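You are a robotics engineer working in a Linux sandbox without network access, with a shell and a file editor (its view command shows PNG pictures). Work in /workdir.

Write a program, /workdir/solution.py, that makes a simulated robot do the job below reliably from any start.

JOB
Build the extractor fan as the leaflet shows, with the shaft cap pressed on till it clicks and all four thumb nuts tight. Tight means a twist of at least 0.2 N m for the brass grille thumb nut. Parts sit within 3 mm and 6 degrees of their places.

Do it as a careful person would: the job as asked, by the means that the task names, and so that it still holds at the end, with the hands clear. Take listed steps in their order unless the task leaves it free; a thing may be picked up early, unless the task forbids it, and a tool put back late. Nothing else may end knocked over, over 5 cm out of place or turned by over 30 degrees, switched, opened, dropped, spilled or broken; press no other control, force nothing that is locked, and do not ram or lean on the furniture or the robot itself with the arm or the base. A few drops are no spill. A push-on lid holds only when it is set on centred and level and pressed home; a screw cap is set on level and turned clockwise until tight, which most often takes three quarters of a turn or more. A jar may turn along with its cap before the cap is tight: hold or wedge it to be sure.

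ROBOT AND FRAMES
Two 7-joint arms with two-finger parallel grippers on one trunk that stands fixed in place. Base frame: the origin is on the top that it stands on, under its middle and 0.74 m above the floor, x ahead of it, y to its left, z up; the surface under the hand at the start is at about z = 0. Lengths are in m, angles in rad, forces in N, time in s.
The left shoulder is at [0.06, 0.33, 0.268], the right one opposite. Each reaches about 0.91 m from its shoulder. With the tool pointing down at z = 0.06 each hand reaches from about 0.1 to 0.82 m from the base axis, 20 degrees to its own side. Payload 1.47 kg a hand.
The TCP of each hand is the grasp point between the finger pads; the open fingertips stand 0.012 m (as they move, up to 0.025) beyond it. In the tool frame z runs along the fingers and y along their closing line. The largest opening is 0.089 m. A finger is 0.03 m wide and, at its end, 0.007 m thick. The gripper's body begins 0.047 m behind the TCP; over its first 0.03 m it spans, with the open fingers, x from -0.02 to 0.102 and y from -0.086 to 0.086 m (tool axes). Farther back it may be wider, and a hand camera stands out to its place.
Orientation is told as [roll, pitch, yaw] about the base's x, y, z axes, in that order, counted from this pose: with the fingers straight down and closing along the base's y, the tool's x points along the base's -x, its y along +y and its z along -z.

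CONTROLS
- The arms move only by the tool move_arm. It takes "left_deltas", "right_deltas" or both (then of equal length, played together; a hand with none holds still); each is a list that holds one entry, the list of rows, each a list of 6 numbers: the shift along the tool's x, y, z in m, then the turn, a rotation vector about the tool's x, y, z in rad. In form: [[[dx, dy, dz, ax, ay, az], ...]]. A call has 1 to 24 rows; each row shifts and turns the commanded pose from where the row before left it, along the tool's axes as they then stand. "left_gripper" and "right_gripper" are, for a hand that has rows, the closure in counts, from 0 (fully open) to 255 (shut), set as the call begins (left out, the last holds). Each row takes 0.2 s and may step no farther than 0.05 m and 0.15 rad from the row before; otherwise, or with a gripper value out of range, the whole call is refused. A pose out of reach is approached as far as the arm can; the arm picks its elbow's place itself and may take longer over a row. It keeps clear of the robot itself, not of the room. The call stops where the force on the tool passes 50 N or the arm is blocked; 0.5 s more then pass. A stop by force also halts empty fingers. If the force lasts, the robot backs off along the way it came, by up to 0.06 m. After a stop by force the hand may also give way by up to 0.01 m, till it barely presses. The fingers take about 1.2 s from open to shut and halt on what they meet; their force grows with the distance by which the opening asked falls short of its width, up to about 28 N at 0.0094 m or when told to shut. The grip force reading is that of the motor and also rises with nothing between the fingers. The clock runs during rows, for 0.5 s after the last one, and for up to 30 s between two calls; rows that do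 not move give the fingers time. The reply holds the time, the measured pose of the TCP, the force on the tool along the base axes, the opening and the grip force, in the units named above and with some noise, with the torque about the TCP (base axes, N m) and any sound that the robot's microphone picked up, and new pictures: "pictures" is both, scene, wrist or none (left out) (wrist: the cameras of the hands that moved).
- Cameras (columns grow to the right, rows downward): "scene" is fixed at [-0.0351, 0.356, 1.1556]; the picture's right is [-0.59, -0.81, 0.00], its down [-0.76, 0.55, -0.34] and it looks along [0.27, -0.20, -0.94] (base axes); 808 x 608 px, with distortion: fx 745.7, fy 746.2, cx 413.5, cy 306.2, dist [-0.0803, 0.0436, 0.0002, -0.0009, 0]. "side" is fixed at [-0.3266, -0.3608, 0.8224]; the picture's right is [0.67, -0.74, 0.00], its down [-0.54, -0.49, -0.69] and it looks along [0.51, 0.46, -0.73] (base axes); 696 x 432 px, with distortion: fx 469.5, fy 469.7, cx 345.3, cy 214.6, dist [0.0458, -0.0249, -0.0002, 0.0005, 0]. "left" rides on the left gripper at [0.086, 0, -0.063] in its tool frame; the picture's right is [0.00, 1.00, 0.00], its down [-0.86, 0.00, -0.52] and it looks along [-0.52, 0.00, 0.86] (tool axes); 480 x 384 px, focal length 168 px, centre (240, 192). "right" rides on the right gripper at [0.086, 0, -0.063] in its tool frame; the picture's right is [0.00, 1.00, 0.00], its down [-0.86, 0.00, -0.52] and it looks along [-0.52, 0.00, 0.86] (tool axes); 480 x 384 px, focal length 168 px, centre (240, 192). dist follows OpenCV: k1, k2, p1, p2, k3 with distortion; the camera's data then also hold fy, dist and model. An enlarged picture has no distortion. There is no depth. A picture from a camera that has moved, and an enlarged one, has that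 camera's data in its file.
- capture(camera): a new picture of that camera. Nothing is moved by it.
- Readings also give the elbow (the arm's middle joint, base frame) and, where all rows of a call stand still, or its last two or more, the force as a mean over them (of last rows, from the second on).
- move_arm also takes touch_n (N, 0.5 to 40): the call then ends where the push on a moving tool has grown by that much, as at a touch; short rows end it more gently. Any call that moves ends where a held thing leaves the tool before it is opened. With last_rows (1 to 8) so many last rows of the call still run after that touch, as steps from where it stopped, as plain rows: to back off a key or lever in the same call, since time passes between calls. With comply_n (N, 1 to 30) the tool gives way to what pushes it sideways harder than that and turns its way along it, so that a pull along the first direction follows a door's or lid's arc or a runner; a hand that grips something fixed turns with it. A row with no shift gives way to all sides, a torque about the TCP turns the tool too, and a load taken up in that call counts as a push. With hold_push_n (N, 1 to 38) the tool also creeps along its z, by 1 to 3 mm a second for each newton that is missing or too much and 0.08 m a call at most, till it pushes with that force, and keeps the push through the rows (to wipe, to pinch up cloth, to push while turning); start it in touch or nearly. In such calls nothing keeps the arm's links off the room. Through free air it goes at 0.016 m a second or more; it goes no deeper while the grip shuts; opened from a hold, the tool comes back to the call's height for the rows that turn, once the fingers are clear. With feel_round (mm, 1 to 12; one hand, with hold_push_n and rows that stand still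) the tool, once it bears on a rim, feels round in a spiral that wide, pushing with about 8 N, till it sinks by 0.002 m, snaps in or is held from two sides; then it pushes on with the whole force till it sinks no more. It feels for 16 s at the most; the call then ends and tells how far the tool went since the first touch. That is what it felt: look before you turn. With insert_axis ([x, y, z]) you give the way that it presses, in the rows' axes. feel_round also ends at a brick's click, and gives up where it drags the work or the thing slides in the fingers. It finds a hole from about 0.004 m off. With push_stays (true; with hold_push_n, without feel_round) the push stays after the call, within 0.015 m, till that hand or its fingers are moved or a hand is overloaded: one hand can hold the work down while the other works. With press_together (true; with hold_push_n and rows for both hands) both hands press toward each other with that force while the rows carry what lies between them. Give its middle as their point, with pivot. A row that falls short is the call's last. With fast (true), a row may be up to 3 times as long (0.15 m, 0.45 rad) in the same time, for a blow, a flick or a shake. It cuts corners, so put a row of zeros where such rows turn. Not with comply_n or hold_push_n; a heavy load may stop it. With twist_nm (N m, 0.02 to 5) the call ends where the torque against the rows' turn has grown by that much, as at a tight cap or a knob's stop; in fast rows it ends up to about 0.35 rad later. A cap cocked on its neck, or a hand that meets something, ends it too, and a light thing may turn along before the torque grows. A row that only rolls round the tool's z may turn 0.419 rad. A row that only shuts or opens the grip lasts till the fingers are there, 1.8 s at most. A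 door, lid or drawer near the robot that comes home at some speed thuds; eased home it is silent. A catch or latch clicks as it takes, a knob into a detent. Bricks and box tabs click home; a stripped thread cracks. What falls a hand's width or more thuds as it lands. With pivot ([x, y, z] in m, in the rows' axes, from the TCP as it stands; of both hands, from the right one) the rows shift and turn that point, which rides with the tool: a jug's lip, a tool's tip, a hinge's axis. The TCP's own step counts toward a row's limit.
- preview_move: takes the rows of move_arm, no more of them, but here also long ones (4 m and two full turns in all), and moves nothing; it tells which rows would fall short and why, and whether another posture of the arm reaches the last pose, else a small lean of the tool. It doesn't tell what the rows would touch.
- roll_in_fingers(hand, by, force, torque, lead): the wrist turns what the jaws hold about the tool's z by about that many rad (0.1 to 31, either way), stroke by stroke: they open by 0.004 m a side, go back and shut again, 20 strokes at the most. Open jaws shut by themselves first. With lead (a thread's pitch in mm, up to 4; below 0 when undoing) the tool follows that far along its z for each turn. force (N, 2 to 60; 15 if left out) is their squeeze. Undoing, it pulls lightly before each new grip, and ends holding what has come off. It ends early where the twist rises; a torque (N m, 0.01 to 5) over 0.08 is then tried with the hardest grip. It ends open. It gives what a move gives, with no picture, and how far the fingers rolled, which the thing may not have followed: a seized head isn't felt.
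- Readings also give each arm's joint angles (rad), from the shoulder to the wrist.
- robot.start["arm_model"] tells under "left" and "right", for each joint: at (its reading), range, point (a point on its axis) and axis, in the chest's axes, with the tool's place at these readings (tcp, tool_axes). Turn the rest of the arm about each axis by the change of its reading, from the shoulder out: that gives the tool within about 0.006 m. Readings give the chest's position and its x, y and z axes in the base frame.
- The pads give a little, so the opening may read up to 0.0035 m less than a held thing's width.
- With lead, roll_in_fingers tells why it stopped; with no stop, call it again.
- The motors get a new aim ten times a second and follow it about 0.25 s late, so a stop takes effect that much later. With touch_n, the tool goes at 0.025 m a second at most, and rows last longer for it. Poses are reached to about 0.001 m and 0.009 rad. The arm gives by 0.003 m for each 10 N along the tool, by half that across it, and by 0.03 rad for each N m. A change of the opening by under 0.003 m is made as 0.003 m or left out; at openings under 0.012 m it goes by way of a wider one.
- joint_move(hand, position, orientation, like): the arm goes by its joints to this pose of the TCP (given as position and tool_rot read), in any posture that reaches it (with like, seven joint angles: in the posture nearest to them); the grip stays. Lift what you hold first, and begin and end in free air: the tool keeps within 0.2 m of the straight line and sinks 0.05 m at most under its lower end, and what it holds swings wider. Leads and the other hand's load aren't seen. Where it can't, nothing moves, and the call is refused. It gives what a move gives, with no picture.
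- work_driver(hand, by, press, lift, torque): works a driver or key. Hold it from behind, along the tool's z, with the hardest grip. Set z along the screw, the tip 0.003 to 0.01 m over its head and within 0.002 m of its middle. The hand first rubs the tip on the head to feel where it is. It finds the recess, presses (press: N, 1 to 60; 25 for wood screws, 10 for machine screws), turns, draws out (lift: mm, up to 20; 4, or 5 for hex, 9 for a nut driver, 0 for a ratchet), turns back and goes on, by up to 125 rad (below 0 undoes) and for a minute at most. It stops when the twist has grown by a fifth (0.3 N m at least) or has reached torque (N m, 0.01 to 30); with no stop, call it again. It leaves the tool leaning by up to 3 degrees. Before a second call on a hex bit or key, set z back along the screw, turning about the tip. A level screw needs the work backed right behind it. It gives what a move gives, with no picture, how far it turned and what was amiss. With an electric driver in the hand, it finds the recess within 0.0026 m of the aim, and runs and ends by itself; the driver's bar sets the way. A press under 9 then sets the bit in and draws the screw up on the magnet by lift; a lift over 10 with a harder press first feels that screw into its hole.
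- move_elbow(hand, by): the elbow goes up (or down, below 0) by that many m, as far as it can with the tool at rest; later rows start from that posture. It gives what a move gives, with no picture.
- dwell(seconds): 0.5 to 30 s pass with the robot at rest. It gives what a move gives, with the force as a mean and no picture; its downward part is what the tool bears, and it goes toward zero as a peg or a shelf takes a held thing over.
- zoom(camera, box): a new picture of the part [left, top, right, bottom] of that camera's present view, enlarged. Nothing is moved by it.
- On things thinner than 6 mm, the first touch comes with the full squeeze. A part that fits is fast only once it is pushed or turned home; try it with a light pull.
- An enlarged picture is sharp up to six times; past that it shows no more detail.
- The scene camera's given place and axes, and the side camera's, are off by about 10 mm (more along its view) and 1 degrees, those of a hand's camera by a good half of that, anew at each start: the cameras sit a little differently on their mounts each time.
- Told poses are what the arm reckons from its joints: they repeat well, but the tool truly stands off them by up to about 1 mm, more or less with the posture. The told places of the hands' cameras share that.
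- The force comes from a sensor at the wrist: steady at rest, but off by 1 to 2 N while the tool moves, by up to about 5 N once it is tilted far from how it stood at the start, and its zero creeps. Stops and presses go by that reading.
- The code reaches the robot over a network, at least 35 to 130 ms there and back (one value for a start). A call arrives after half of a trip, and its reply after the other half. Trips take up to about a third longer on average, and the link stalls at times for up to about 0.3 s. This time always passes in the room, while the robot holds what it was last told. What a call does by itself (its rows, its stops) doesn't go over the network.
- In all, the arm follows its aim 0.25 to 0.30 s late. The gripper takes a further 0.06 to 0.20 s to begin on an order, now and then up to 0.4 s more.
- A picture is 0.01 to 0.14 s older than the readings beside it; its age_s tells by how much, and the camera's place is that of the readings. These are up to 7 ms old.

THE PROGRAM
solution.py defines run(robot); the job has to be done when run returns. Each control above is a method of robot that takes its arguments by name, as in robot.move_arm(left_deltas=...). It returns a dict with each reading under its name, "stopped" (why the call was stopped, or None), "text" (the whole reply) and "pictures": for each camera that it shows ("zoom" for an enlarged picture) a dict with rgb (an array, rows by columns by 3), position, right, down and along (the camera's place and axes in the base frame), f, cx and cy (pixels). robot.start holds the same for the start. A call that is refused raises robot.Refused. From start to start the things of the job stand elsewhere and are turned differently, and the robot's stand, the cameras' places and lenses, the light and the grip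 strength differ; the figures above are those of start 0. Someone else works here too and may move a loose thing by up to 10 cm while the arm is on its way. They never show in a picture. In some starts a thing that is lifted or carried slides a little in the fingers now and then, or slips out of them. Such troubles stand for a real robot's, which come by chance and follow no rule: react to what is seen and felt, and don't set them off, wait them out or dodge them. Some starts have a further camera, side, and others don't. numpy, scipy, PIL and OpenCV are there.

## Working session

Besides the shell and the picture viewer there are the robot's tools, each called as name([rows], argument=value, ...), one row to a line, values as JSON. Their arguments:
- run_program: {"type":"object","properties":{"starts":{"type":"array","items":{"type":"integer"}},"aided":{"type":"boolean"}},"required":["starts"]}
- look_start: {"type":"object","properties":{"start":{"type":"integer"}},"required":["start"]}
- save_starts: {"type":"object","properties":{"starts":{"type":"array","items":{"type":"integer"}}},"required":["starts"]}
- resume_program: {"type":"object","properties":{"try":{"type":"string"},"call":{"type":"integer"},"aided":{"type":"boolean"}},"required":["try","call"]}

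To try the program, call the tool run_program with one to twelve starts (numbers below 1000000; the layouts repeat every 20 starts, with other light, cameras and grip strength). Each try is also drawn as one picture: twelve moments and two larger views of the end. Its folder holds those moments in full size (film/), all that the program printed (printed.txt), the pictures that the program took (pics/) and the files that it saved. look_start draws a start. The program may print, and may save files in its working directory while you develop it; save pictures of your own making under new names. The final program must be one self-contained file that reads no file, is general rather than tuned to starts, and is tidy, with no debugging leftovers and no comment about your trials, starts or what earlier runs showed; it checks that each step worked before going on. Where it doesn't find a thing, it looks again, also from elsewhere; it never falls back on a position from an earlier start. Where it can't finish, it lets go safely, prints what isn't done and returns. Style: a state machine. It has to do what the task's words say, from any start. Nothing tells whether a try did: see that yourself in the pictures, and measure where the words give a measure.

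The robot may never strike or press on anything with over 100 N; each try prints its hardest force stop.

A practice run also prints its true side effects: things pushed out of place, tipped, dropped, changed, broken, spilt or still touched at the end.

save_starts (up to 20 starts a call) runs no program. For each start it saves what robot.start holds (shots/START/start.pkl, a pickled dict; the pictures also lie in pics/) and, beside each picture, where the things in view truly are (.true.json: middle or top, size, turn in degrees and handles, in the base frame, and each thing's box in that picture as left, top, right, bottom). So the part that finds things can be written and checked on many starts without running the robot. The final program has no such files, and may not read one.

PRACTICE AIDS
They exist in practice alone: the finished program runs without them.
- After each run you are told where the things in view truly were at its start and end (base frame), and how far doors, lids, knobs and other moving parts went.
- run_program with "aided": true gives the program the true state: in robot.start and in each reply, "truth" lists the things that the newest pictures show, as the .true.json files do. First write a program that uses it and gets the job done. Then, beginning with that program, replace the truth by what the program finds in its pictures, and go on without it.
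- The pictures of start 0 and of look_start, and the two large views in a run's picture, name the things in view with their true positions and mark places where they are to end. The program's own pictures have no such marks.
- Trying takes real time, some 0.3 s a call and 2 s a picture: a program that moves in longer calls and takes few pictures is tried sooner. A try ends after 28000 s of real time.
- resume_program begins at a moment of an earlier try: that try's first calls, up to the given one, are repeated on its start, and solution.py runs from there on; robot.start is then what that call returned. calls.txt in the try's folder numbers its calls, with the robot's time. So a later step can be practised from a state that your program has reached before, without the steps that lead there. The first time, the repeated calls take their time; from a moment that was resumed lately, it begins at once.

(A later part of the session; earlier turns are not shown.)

View /workdir/v/a.png

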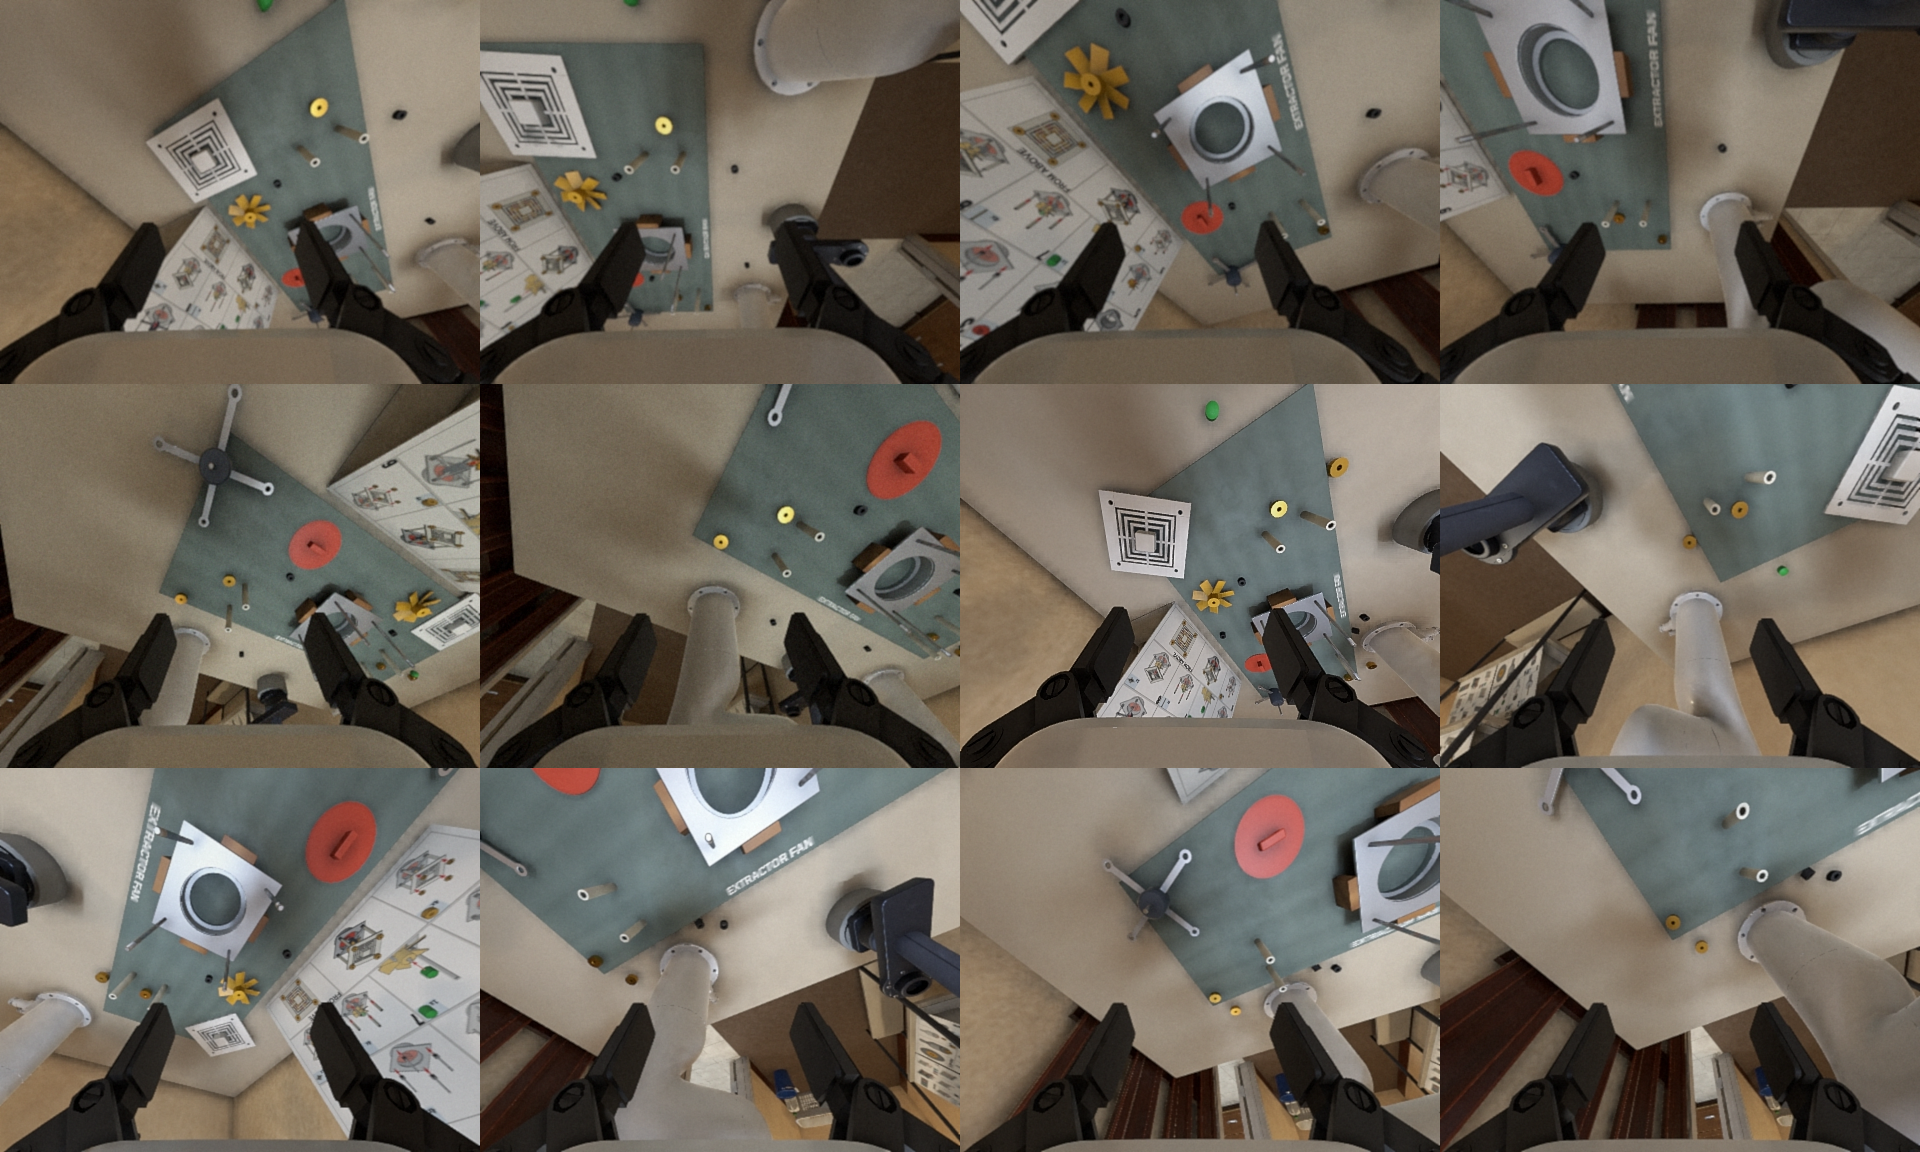

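View /workdir/v/b.png

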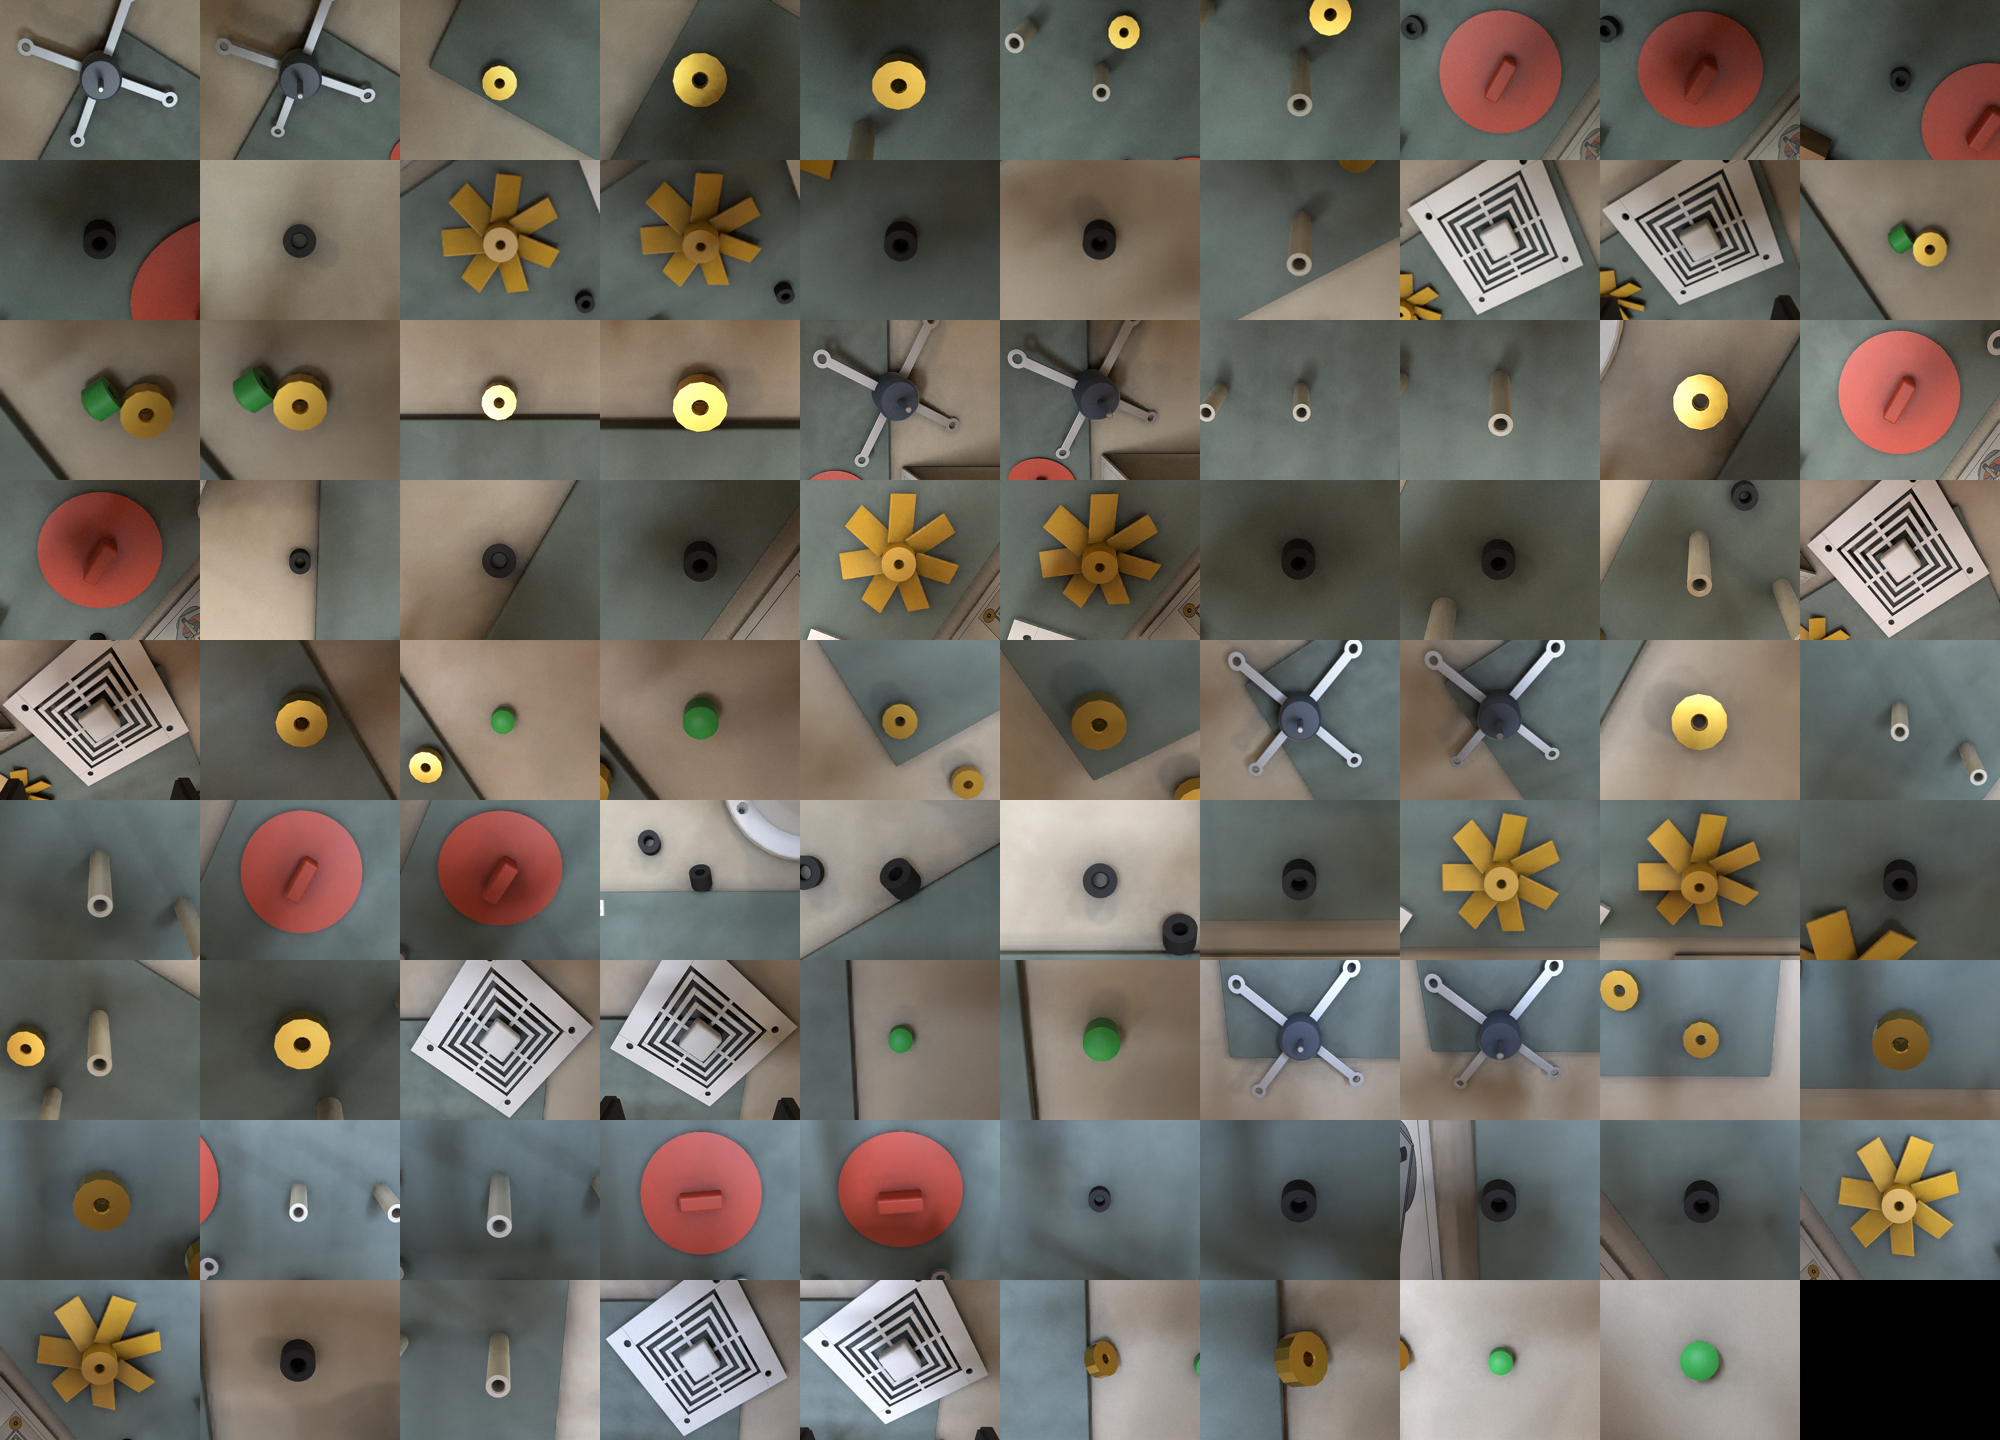

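run_program(starts=[20,21,22,23,26,27,30,31,32,33,36,37], aided=true)

```text
start 20: the program ran to its end; ended at 144 s after 103 calls; force stops 0; side effects: none; picture: runs/014_start20/film.png
truly, at the start (base frame, m): red draft flap middle [0.405, 0.37, 0.02], turned -90.0 degrees; fan motor middle [0.399, 0.61, 0.045], turned -29.0 degrees; yellow impeller middle [0.41, 0.06, 0.022], turned -90.0 degrees; white fan grille middle [0.38, -0.09, 0.019], turned -90.0 degrees; rubber grommet middle [0.302, 0.359, 0.015], turned -55.0 degrees; cream spacer sleeve middle [0.26, 0.44, 0.045], turned -90.0 degrees; rubber grommet middle [0.101, 0.087, 0.006], turned -125.0 degrees; cream spacer sleeve middle [0.19, 0.44, 0.045], turned -90.0 degrees; rubber grommet middle [0.461, 0.268, 0.015], turned 124.0 degrees; cream spacer sleeve middle [0.26, -0.02, 0.045], turned -90.0 degrees; rubber grommet middle [0.148, 0.084, 0.015], turned 80.0 degrees; cream spacer sleeve middle [0.19, -0.02, 0.045], turned -90.0 degrees; green shaft cap middle [0.193, -0.29, 0.008], turned 93.0 degrees; brass grille thumb nut middle [0.048, 0.534, 0.007], turned -87.0 degrees; brass grille thumb nut middle [0.107, 0.478, 0.007], turned 152.0 degrees; brass grille thumb nut middle [0.237, -0.068, 0.016], turned -54.0 degrees
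truly, at the end (base frame, m): red draft flap middle [0.405, 0.37, 0.02], turned -90.0 degrees; fan motor middle [0.399, 0.61, 0.045], turned -29.0 degrees; yellow impeller middle [0.41, 0.06, 0.022], turned -90.0 degrees; white fan grille middle [0.38, -0.09, 0.019], turned -90.0 degrees; rubber grommet middle [0.302, 0.359, 0.015], turned -55.0 degrees; cream spacer sleeve middle [0.26, 0.44, 0.045], turned -90.0 degrees; rubber grommet middle [0.101, 0.087, 0.006], turned -125.0 degrees; cream spacer sleeve middle [0.19, 0.44, 0.045], turned -90.0 degrees; rubber grommet middle [0.461, 0.268, 0.015], turned 124.0 degrees; cream spacer sleeve middle [0.26, -0.02, 0.045], turned -90.0 degrees; rubber grommet middle [0.148, 0.084, 0.015], turned 80.0 degrees; cream spacer sleeve middle [0.19, -0.02, 0.045], turned -90.0 degrees; green shaft cap middle [0.193, -0.29, 0.008], turned 93.0 degrees; brass grille thumb nut middle [0.048, 0.534, 0.007], turned -87.0 degrees; brass grille thumb nut middle [0.107, 0.478, 0.007], turned 152.0 degrees; brass grille thumb nut middle [0.237, -0.068, 0.016], turned -54.0 degrees
frame [0.29557972 0.20860138 0.009     ]
left 6 0.3759435126792761 [-0.00447507 -0.00626204 -0.00059954] [-0.00255245 -0.00886907 -0.00447824] [0.28008758 0.2101686  0.009     ] 0.004170887141000779 32.79550337791443
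right 6 0.299189227339301 [-0.00265245 -0.00070954 -0.00043283] [ 0.02084753 -0.00974549 -0.00591509] [0.2806337  0.20987141 0.009     ] -0.00018076986098392034 82.00746560096741
survey 0.08 -0.3 ('right', array([ 0.3606, -0.0906,  0.2502]), array([ 0.677, -0.304, -0.005,  2.288,  0.   ,  1.154,  1.717])) 90.20747756958008
survey -0.15 -0.25 ('left', array([ 0.1316, -0.0396,  0.25  ]), array([ 0.576, -0.438,  0.702,  2.295,  0.295,  1.208,  2.69 ])) 122.3951325416565
survey 0.05 0 ('left', array([0.3306, 0.209 , 0.2506]), array([ 0.375, -0.625,  0.038,  2.529,  0.023,  1.236,  2.494])) 126.90657830238342
survey -0.15 0.1 ('left', array([0.1794, 0.226 , 0.2301]), array([ 1.794, -1.07 , -0.686,  2.611, -0.424,  1.862, -2.7  ])) 138.83074617385864
survey 0.08 0.3 ('left', array([0.3602, 0.5104, 0.2497]), array([-0.513, -0.419, -0.024,  2.386, -0.012,  1.176,  1.571])) 151.3887116909027
survey -0.1 0.35 ('left', array([0.1804, 0.5599, 0.25  ]), array([-1.075, -0.775, -0.01 ,  2.618, -0.009,  1.297,  1.019])) 154.32844305038452
done 296.295001745224

start 21: the program ran to its end; ended at 130 s after 101 calls; force stops 0; side effects: none; picture: runs/014_start21/film.png
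truly, at the start (base frame, m): red draft flap middle [0.405, 0.37, 0.02], turned -90.0 degrees; fan motor middle [0.465, 0.524, 0.047], turned -105.0 degrees; yellow impeller middle [0.41, 0.06, 0.022], turned -90.0 degrees; white fan grille middle [0.389, -0.127, 0.019], turned -74.0 degrees; rubber grommet middle [0.31, 0.42, 0.015], turned 83.0 degrees; cream spacer sleeve middle [0.26, 0.44, 0.045], turned -90.0 degrees; rubber grommet middle [0.211, 0.402, 0.015], turned -69.0 degrees; cream spacer sleeve middle [0.19, 0.44, 0.045], turned -90.0 degrees; rubber grommet middle [0.271, 0.389, 0.015], turned 132.0 degrees; cream spacer sleeve middle [0.26, -0.02, 0.045], turned -90.0 degrees; rubber grommet middle [0.254, 0.014, 0.015], turned 112.0 degrees; cream spacer sleeve middle [0.19, -0.02, 0.045], turned -90.0 degrees; green shaft cap middle [0.224, -0.213, 0.008], turned -180.0 degrees; brass grille thumb nut middle [0.106, 0.579, 0.007], turned -58.0 degrees; brass grille thumb nut middle [0.131, 0.449, 0.007], turned -13.0 degrees; brass grille thumb nut middle [0.222, -0.163, 0.016], turned 133.0 degrees
truly, at the end (base frame, m): red draft flap middle [0.405, 0.37, 0.02], turned -90.0 degrees; fan motor middle [0.465, 0.524, 0.047], turned -105.0 degrees; yellow impeller middle [0.41, 0.06, 0.022], turned -90.0 degrees; white fan grille middle [0.389, -0.127, 0.019], turned -74.0 degrees; rubber grommet middle [0.31, 0.42, 0.015], turned 83.0 degrees; cream spacer sleeve middle [0.26, 0.44, 0.045], turned -90.0 degrees; rubber grommet middle [0.211, 0.402, 0.015], turned -69.0 degrees; cream spacer sleeve middle [0.19, 0.44, 0.045], turned -90.0 degrees; rubber grommet middle [0.271, 0.389, 0.015], turned 132.0 degrees; cream spacer sleeve middle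 [0.26, -0.02, 0.045], turned -90.0 degrees; rubber grommet middle [0.254, 0.014, 0.015], turned 112.0 degrees; cream spacer sleeve middle [0.19, -0.02, 0.045], turned -90.0 degrees; green shaft cap middle [0.224, -0.213, 0.008], turned -180.0 degrees; brass grille thumb nut middle [0.106, 0.579, 0.007], turned -58.0 degrees; brass grille thumb nut middle [0.131, 0.449, 0.007], turned -13.0 degrees; brass grille thumb nut middle [0.222, -0.163, 0.016], turned 133.0 degrees
frame [0.26175632 0.21901198 0.009     ]
left 6 0.49262847062890575 [ 0.00032658 -0.00022813 -0.00325391] [-0.00207121  0.00436024  0.00172283] [0.28124415 0.20942958 0.009     ] 0.004276536025080491 31.487706661224365
right 6 0.39656130957853014 [ 0.00067024  0.00014719 -0.00636629] [-0.0027873   0.00026456 -0.00057391] [0.28050486 0.20941374 0.009     ] 0.006295205246085067 69.82082438468933
survey 0.08 -0.3 ('right', array([ 0.3623, -0.0901,  0.2498]), array([ 6.770e-01, -2.910e-01, -5.000e-03,  2.278e+00, -2.000e-03,
        1.159e+00,  1.717e+00])) 77.00258779525757
survey -0.15 -0.25 ('left', array([ 0.133 , -0.0411,  0.2499]), array([ 0.583, -0.431,  0.695,  2.295,  0.291,  1.199,  2.695])) 115.23762154579163
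survey 0.05 0 ('left', array([0.3311, 0.2089, 0.25  ]), array([ 0.38 , -0.623,  0.033,  2.529,  0.021,  1.234,  2.492])) 119.11233639717102
survey -0.15 0.1 ('left', array([0.1785, 0.2243, 0.2307]), array([ 1.799, -1.065, -0.684,  2.608, -0.419,  1.859, -2.698])) 130.40468072891235
survey 0.08 0.3 ('left', array([0.3589, 0.51  , 0.2504]), array([-0.531, -0.424, -0.009,  2.388, -0.007,  1.18 ,  1.555])) 144.12402391433716
survey -0.1 0.35 ('left', array([0.1783, 0.5589, 0.2497]), array([-1.084, -0.782, -0.007,  2.623, -0.007,  1.3  ,  1.004])) 149.4088475704193
done 271.23567605018616

start 22: the program ran to its end; ended at 121 s after 102 calls; force stops 0; side effects: none; picture: runs/014_start22/film.png
truly, at the start (base frame, m): red draft flap middle [0.455, 0.22, 0.02], turned -90.0 degrees; fan motor middle [0.337, 0.449, 0.047], turned -114.0 degrees; yellow impeller middle [0.473, -0.139, 0.022], turned 97.0 degrees; white fan grille middle [0.463, -0.319, 0.019], turned -20.0 degrees; rubber grommet middle [0.326, 0.26, 0.015], turned 105.0 degrees; cream spacer sleeve middle [0.31, 0.29, 0.045], turned -90.0 degrees; rubber grommet middle [0.196, 0.267, 0.015], turned 121.0 degrees; cream spacer sleeve middle [0.24, 0.29, 0.045], turned -90.0 degrees; rubber grommet middle [0.366, -0.074, 0.015], turned 149.0 degrees; cream spacer sleeve middle [0.31, -0.17, 0.045], turned -90.0 degrees; rubber grommet middle [0.137, 0.223, 0.006], turned 113.0 degrees; cream spacer sleeve middle [0.24, -0.17, 0.045], turned -90.0 degrees; green shaft cap middle [0.293, -0.325, 0.017], turned 61.0 degrees; brass grille thumb nut middle [0.239, 0.325, 0.016], turned 176.0 degrees; brass grille thumb nut middle [0.208, 0.429, 0.016], turned 72.0 degrees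; brass grille thumb nut middle [0.293, -0.286, 0.016], turned 5.0 degrees
truly, at the end (base frame, m): red draft flap middle [0.455, 0.22, 0.02], turned -90.0 degrees; fan motor middle [0.337, 0.449, 0.047], turned -114.0 degrees; yellow impeller middle [0.473, -0.139, 0.022], turned 97.0 degrees; white fan grille middle [0.463, -0.319, 0.019], turned -20.0 degrees; rubber grommet middle [0.326, 0.26, 0.015], turned 105.0 degrees; cream spacer sleeve middle [0.31, 0.29, 0.045], turned -90.0 degrees; rubber grommet middle [0.196, 0.267, 0.015], turned 121.0 degrees; cream spacer sleeve middle [0.24, 0.29, 0.045], turned -90.0 degrees; rubber grommet middle [0.366, -0.074, 0.015], turned 149.0 degrees; cream spacer sleeve middle [0.31, -0.17, 0.045], turned -90.0 degrees; rubber grommet middle [0.137, 0.223, 0.006], turned 113.0 degrees; cream spacer sleeve middle [0.24, -0.17, 0.045], turned -90.0 degrees; green shaft cap middle [0.293, -0.325, 0.017], turned 61.0 degrees; brass grille thumb nut middle [0.239, 0.325, 0.016], turned 176.0 degrees; brass grille thumb nut middle [0.208, 0.429, 0.016], turned 72.0 degrees; brass grille thumb nut middle [0.293, -0.286, 0.016], turned 5.0 degrees
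frame [0.31961396 0.07605682 0.009     ]
left 6 0.29472196314930843 [ 0.00339771 -0.00354146 -0.00795   ] [0.00609148 0.00445793 0.00330593] [0.33045516 0.06046594 0.009     ] 0.005588927084652195 45.03005313873291
right 6 0.21996345198420422 [ 0.00158309  0.00382515 -0.00719661] [ 0.00642815 -0.00518665 -0.00277936] [0.33032203 0.06046579 0.009     ] 0.002052843288924411 92.53317046165466
survey 0.08 -0.3 ('right', array([ 0.411 , -0.2396,  0.2497]), array([ 0.264, -0.377, -0.009,  2.351, -0.005,  1.168,  2.353])) 97.82401633262634
survey -0.15 -0.25 ('right', array([ 0.1807, -0.1895,  0.2497]), array([ 0.894, -1.108, -0.021,  2.756, -0.019,  1.491, -2.782])) 105.67904257774353
survey 0.05 0 ('right', array([0.3792, 0.0604, 0.2497]), array([ 0.915,  0.099, -0.031,  1.859,  0.003,  1.182, -2.784])) 111.06783485412598
survey -0.15 0.1 ('right', array([0.1802, 0.16  , 0.2496]), array([ 1.155,  0.105,  0.183,  1.855, -0.023,  1.183, -1.799])) 122.23834872245789
survey 0.08 0.3 ('left', array([0.4096, 0.3599, 0.2497]), array([-0.08 , -0.421, -0.003,  2.388, -0.005,  1.173,  0.44 ])) 133.8047080039978
survey -0.1 0.35 ('left', array([0.2295, 0.4105, 0.2496]), array([-0.431, -1.096, -0.01 ,  2.754, -0.007,  1.482,  0.087])) 137.67892336845398
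done 240.30703687667847

start 23: the program ran to its end; ended at 105 s after 96 calls; force stops 0; side effects: none; picture: runs/014_start23/film.png
truly, at the start (base frame, m): red draft flap middle [0.455, 0.12, 0.02], turned -90.0 degrees; fan motor middle [0.512, 0.323, 0.047], turned 27.0 degrees; yellow impeller middle [0.46, -0.19, 0.022], turned -90.0 degrees; white fan grille middle [0.449, -0.372, 0.019], turned 12.0 degrees; rubber grommet middle [0.515, -0.021, 0.015], turned 113.0 degrees; cream spacer sleeve middle [0.31, 0.19, 0.045], turned -90.0 degrees; rubber grommet middle [0.137, 0.129, 0.006], turned -180.0 degrees; cream spacer sleeve middle [0.24, 0.19, 0.045], turned -90.0 degrees; rubber grommet middle [0.348, -0.165, 0.015], turned -161.0 degrees; cream spacer sleeve middle [0.31, -0.27, 0.045], turned -90.0 degrees; rubber grommet middle [0.213, -0.211, 0.015], turned -52.0 degrees; cream spacer sleeve middle [0.24, -0.27, 0.045], turned -90.0 degrees; green shaft cap middle [0.278, -0.462, 0.008], turned -125.0 degrees; brass grille thumb nut middle [0.181, 0.309, 0.007], turned 122.0 degrees; brass grille thumb nut middle [0.228, 0.314, 0.016], turned 81.0 degrees; brass grille thumb nut middle [0.305, -0.309, 0.016], turned -141.0 degrees
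truly, at the end (base frame, m): red draft flap middle [0.455, 0.12, 0.02], turned -90.0 degrees; fan motor middle [0.512, 0.323, 0.047], turned 27.0 degrees; yellow impeller middle [0.46, -0.19, 0.022], turned -90.0 degrees; white fan grille middle [0.449, -0.372, 0.019], turned 12.0 degrees; rubber grommet middle [0.515, -0.021, 0.015], turned 113.0 degrees; cream spacer sleeve middle [0.31, 0.19, 0.045], turned -90.0 degrees; rubber grommet middle [0.137, 0.129, 0.006], turned -180.0 degrees; cream spacer sleeve middle [0.24, 0.19, 0.045], turned -90.0 degrees; rubber grommet middle [0.348, -0.165, 0.015], turned -161.0 degrees; cream spacer sleeve middle [0.31, -0.27, 0.045], turned -90.0 degrees; rubber grommet middle [0.213, -0.211, 0.015], turned -52.0 degrees; cream spacer sleeve middle [0.24, -0.27, 0.045], turned -90.0 degrees; green shaft cap middle [0.278, -0.462, 0.008], turned -125.0 degrees; brass grille thumb nut middle [0.181, 0.309, 0.007], turned 122.0 degrees; brass grille thumb nut middle [0.228, 0.314, 0.016], turned 81.0 degrees; brass grille thumb nut middle [0.305, -0.309, 0.016], turned -141.0 degrees
frame [ 0.32530994 -0.0246956   0.009     ]
left 5 0.32332759080253487 [0.00379577 0.00168605 0.00268519] [-0.00347395  0.00110503  0.00068051] [ 0.32966974 -0.04042845  0.009     ] 0.0064813762372638575 26.283998250961304
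right 6 0.2516768704306205 [ 0.00413946 -0.0052227   0.00390129] [-0.00186917 -0.00392646 -0.0037577 ] [ 0.33009374 -0.0391498   0.009     ] -3.1383651843519544e-05 68.042884349823
survey 0.08 -0.3 ('right', array([ 0.4101, -0.3394,  0.2499]), array([-0.876, -0.579,  0.709,  2.372,  0.389,  1.253,  2.765])) 84.15703415870667
survey -0.15 -0.25 ('right', array([ 0.1805, -0.2892,  0.2498]), array([ 3.300e-01, -1.379e+00,  0.000e+00,  2.819e+00, -2.000e-03,
        1.703e+00, -1.970e-01])) 97.88621211051941
survey 0.05 0 ('right', array([ 0.3797, -0.0384,  0.2501]), array([ 7.090e-01, -1.340e-01,  3.000e-02,  2.124e+00,  2.000e-03,
        1.154e+00, -1.360e+00])) 104.44722151756287
survey -0.15 0.1 ('right', array([0.1808, 0.0611, 0.2501]), array([ 1.241, -0.215,  0.026,  2.204,  0.009,  1.152, -0.833])) 110.23207259178162
survey 0.08 0.3 ('left', array([0.4097, 0.2607, 0.2499]), array([ 0.176, -0.396,  0.017,  2.367,  0.005,  1.175,  0.712])) 114.96849060058594
survey -0.1 0.35 ('left', array([0.2303, 0.311 , 0.2491]), array([ 0.103, -1.176,  0.005,  2.779,  0.005,  1.536,  0.628])) 118.73121190071106
done 225.33374047279358

start 26: the program ran to its end; ended at 120 s after 103 calls; force stops 0; side effects: none; picture: runs/014_start26/film.png
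truly, at the start (base frame, m): red draft flap middle [0.405, 0.27, 0.02], turned -90.0 degrees; fan motor middle [0.447, 0.445, 0.047], turned -121.0 degrees; yellow impeller middle [0.41, -0.04, 0.022], turned -90.0 degrees; white fan grille middle [0.431, -0.192, 0.019], turned 89.0 degrees; rubber grommet middle [0.312, 0.287, 0.015], turned 163.0 degrees; cream spacer sleeve middle [0.26, 0.34, 0.045], turned -90.0 degrees; rubber grommet middle [0.048, 0.229, 0.006], turned -38.0 degrees; cream spacer sleeve middle [0.19, 0.34, 0.045], turned -90.0 degrees; rubber grommet middle [0.33, -0.092, 0.015], turned 93.0 degrees; cream spacer sleeve middle [0.26, -0.12, 0.045], turned -90.0 degrees; rubber grommet middle [0.146, -0.033, 0.015], turned -14.0 degrees; cream spacer sleeve middle [0.19, -0.12, 0.045], turned -90.0 degrees; green shaft cap middle [0.266, -0.321, 0.009], turned -1.0 degrees; brass grille thumb nut middle [0.229, 0.458, 0.016], turned -118.0 degrees; brass grille thumb nut middle [0.18, 0.481, 0.016], turned 21.0 degrees; brass grille thumb nut middle [0.26, -0.2, 0.016], turned -90.0 degrees
truly, at the end (base frame, m): red draft flap middle [0.405, 0.27, 0.02], turned -90.0 degrees; fan motor middle [0.447, 0.445, 0.047], turned -121.0 degrees; yellow impeller middle [0.41, -0.04, 0.022], turned -90.0 degrees; white fan grille middle [0.431, -0.192, 0.019], turned 89.0 degrees; rubber grommet middle [0.312, 0.287, 0.015], turned 163.0 degrees; cream spacer sleeve middle [0.26, 0.34, 0.045], turned -90.0 degrees; rubber grommet middle [0.048, 0.229, 0.006], turned -38.0 degrees; cream spacer sleeve middle [0.19, 0.34, 0.045], turned -90.0 degrees; rubber grommet middle [0.33, -0.092, 0.015], turned 93.0 degrees; cream spacer sleeve middle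 [0.26, -0.12, 0.045], turned -90.0 degrees; rubber grommet middle [0.146, -0.033, 0.015], turned -14.0 degrees; cream spacer sleeve middle [0.19, -0.12, 0.045], turned -90.0 degrees; green shaft cap middle [0.266, -0.321, 0.009], turned -1.0 degrees; brass grille thumb nut middle [0.229, 0.458, 0.016], turned -118.0 degrees; brass grille thumb nut middle [0.18, 0.481, 0.016], turned 21.0 degrees; brass grille thumb nut middle [0.26, -0.2, 0.016], turned -90.0 degrees
frame [0.26343074 0.09451226 0.009     ]
left 6 0.2696233382826225 [ 0.00082866  0.00035752 -0.0020427 ] [-0.00413555  0.00542551  0.0039298 ] [0.27980516 0.11036127 0.009     ] 0.0024437267719987776 48.00052738189697
right 6 0.263717927084959 [0.00012151 0.00501118 0.00236793] [-0.00938795 -0.00423874 -0.00115047] [0.27981271 0.11043129 0.009     ] 0.0006222041919248243 97.3048632144928
survey 0.08 -0.3 ('right', array([ 0.3599, -0.1902,  0.2493]), array([ 0.4  , -0.49 ,  0.031,  2.44 ,  0.016,  1.194,  2.517])) 101.43787503242493
survey -0.15 -0.25 ('left', array([ 0.1306, -0.1392,  0.2494]), array([1.223e+00, 5.000e-03, 1.970e-01, 1.972e+00, 2.000e-03, 1.169e+00,
       2.468e+00])) 114.55684876441956
survey 0.05 0 ('left', array([0.3302, 0.1095, 0.2501]), array([ 0.635, -0.424,  0.042,  2.388,  0.019,  1.182,  2.761])) 119.63933229446411
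survey -0.15 0.1 ('left', array([0.1294, 0.2102, 0.2498]), array([ 1.007, -1.335,  0.023,  2.813,  0.019,  1.66 ,  0.489])) 126.24117469787598
survey 0.08 0.3 ('left', array([0.3598, 0.411 , 0.25  ]), array([-2.550e-01, -5.690e-01, -9.000e-03,  2.494e+00, -2.000e-03,
        1.216e+00, -7.870e-01])) 131.8624074459076
survey -0.1 0.35 ('left', array([0.1793, 0.46  , 0.2501]), array([-0.864, -1.148,  0.019,  2.768,  0.021,  1.52 , -1.381])) 135.38202047348022
done 243.04399347305298

start 27: the program ran to its end; ended at 121 s after 104 calls; force stops 0; side effects: none; picture: runs/014_start27/film.png
truly, at the start (base frame, m): red draft flap middle [0.455, 0.12, 0.02], turned -90.0 degrees; fan motor middle [0.466, 0.324, 0.047], turned -113.0 degrees; yellow impeller middle [0.46, -0.19, 0.022], turned -90.0 degrees; white fan grille middle [0.519, -0.37, 0.019], turned 117.0 degrees; rubber grommet middle [0.475, 0.033, 0.015], turned 169.0 degrees; cream spacer sleeve middle [0.31, 0.19, 0.045], turned -90.0 degrees; rubber grommet middle [0.121, 0.153, 0.006], turned 86.0 degrees; cream spacer sleeve middle [0.24, 0.19, 0.045], turned -90.0 degrees; rubber grommet middle [0.346, -0.259, 0.015], turned -33.0 degrees; cream spacer sleeve middle [0.31, -0.27, 0.045], turned -90.0 degrees; rubber grommet middle [0.219, 0.073, 0.015], turned -35.0 degrees; cream spacer sleeve middle [0.24, -0.27, 0.045], turned -90.0 degrees; green shaft cap middle [0.305, -0.356, 0.017], turned -177.0 degrees; brass grille thumb nut middle [0.096, 0.215, 0.007], turned -56.0 degrees; brass grille thumb nut middle [0.282, 0.349, 0.016], turned -47.0 degrees; brass grille thumb nut middle [0.309, -0.461, 0.007], turned -65.0 degrees
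truly, at the end (base frame, m): red draft flap middle [0.455, 0.12, 0.02], turned -90.0 degrees; fan motor middle [0.466, 0.324, 0.047], turned -113.0 degrees; yellow impeller middle [0.46, -0.19, 0.022], turned -90.0 degrees; white fan grille middle [0.519, -0.37, 0.019], turned 117.0 degrees; rubber grommet middle [0.475, 0.033, 0.015], turned 169.0 degrees; cream spacer sleeve middle [0.31, 0.19, 0.045], turned -90.0 degrees; rubber grommet middle [0.121, 0.153, 0.006], turned 86.0 degrees; cream spacer sleeve middle [0.24, 0.19, 0.045], turned -90.0 degrees; rubber grommet middle [0.346, -0.259, 0.015], turned -33.0 degrees; cream spacer sleeve middle [0.31, -0.27, 0.045], turned -90.0 degrees; rubber grommet middle [0.219, 0.073, 0.015], turned -35.0 degrees; cream spacer sleeve middle [0.24, -0.27, 0.045], turned -90.0 degrees; green shaft cap middle [0.305, -0.356, 0.017], turned -177.0 degrees; brass grille thumb nut middle [0.096, 0.215, 0.007], turned -56.0 degrees; brass grille thumb nut middle [0.282, 0.349, 0.016], turned -47.0 degrees; brass grille thumb nut middle [0.309, -0.461, 0.007], turned -65.0 degrees
frame [ 0.32854873 -0.06820758  0.009     ]
left 6 0.45462343840998626 [ 0.00040952 -0.00074571  0.01025666] [ 0.00013836 -0.00472857  0.0006002 ] [ 0.32954305 -0.0410958   0.009     ] -0.008858218232046244 48.00480651855469
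right 6 0.5859184658483897 [-0.00174515 -0.00147539  0.00518236] [-1.00021437e-05 -8.60317329e-04  4.47852452e-04] [ 0.33004097 -0.04097843  0.009     ] -0.0039351026711219594 93.12828922271729
survey 0.08 -0.3 ('right', array([ 0.4089, -0.3412,  0.2502]), array([-0.876, -0.583,  0.705,  2.374,  0.387,  1.253,  2.759])) 101.23501181602478
survey -0.15 -0.25 ('right', array([ 0.179 , -0.2906,  0.2499]), array([ 3.250e-01, -1.389e+00, -2.000e-03,  2.820e+00, -2.000e-03,
        1.712e+00, -1.990e-01])) 107.1277871131897
survey 0.05 0 ('right', array([ 0.3802, -0.0407,  0.2495]), array([ 0.705, -0.14 ,  0.028,  2.133,  0.003,  1.148, -1.361])) 113.64158964157104
survey -0.15 0.1 ('right', array([0.1813, 0.0598, 0.2501]), array([ 1.232, -0.218,  0.035,  2.208,  0.007,  1.154, -0.831])) 117.85873484611511
survey 0.08 0.3 ('left', array([0.4111, 0.2583, 0.2498]), array([ 0.182, -0.387,  0.021,  2.358,  0.003,  1.175,  0.724])) 121.93660593032837
survey -0.1 0.35 ('left', array([0.2317, 0.3094, 0.2504]), array([ 0.103, -1.166,  0.01 ,  2.772,  0.009,  1.534,  0.634])) 125.97116494178772
done 245.78099179267883

start 30: the program ran to its end; ended at 118 s after 102 calls; force stops 0; side effects: none; picture: runs/014_start30/film.png
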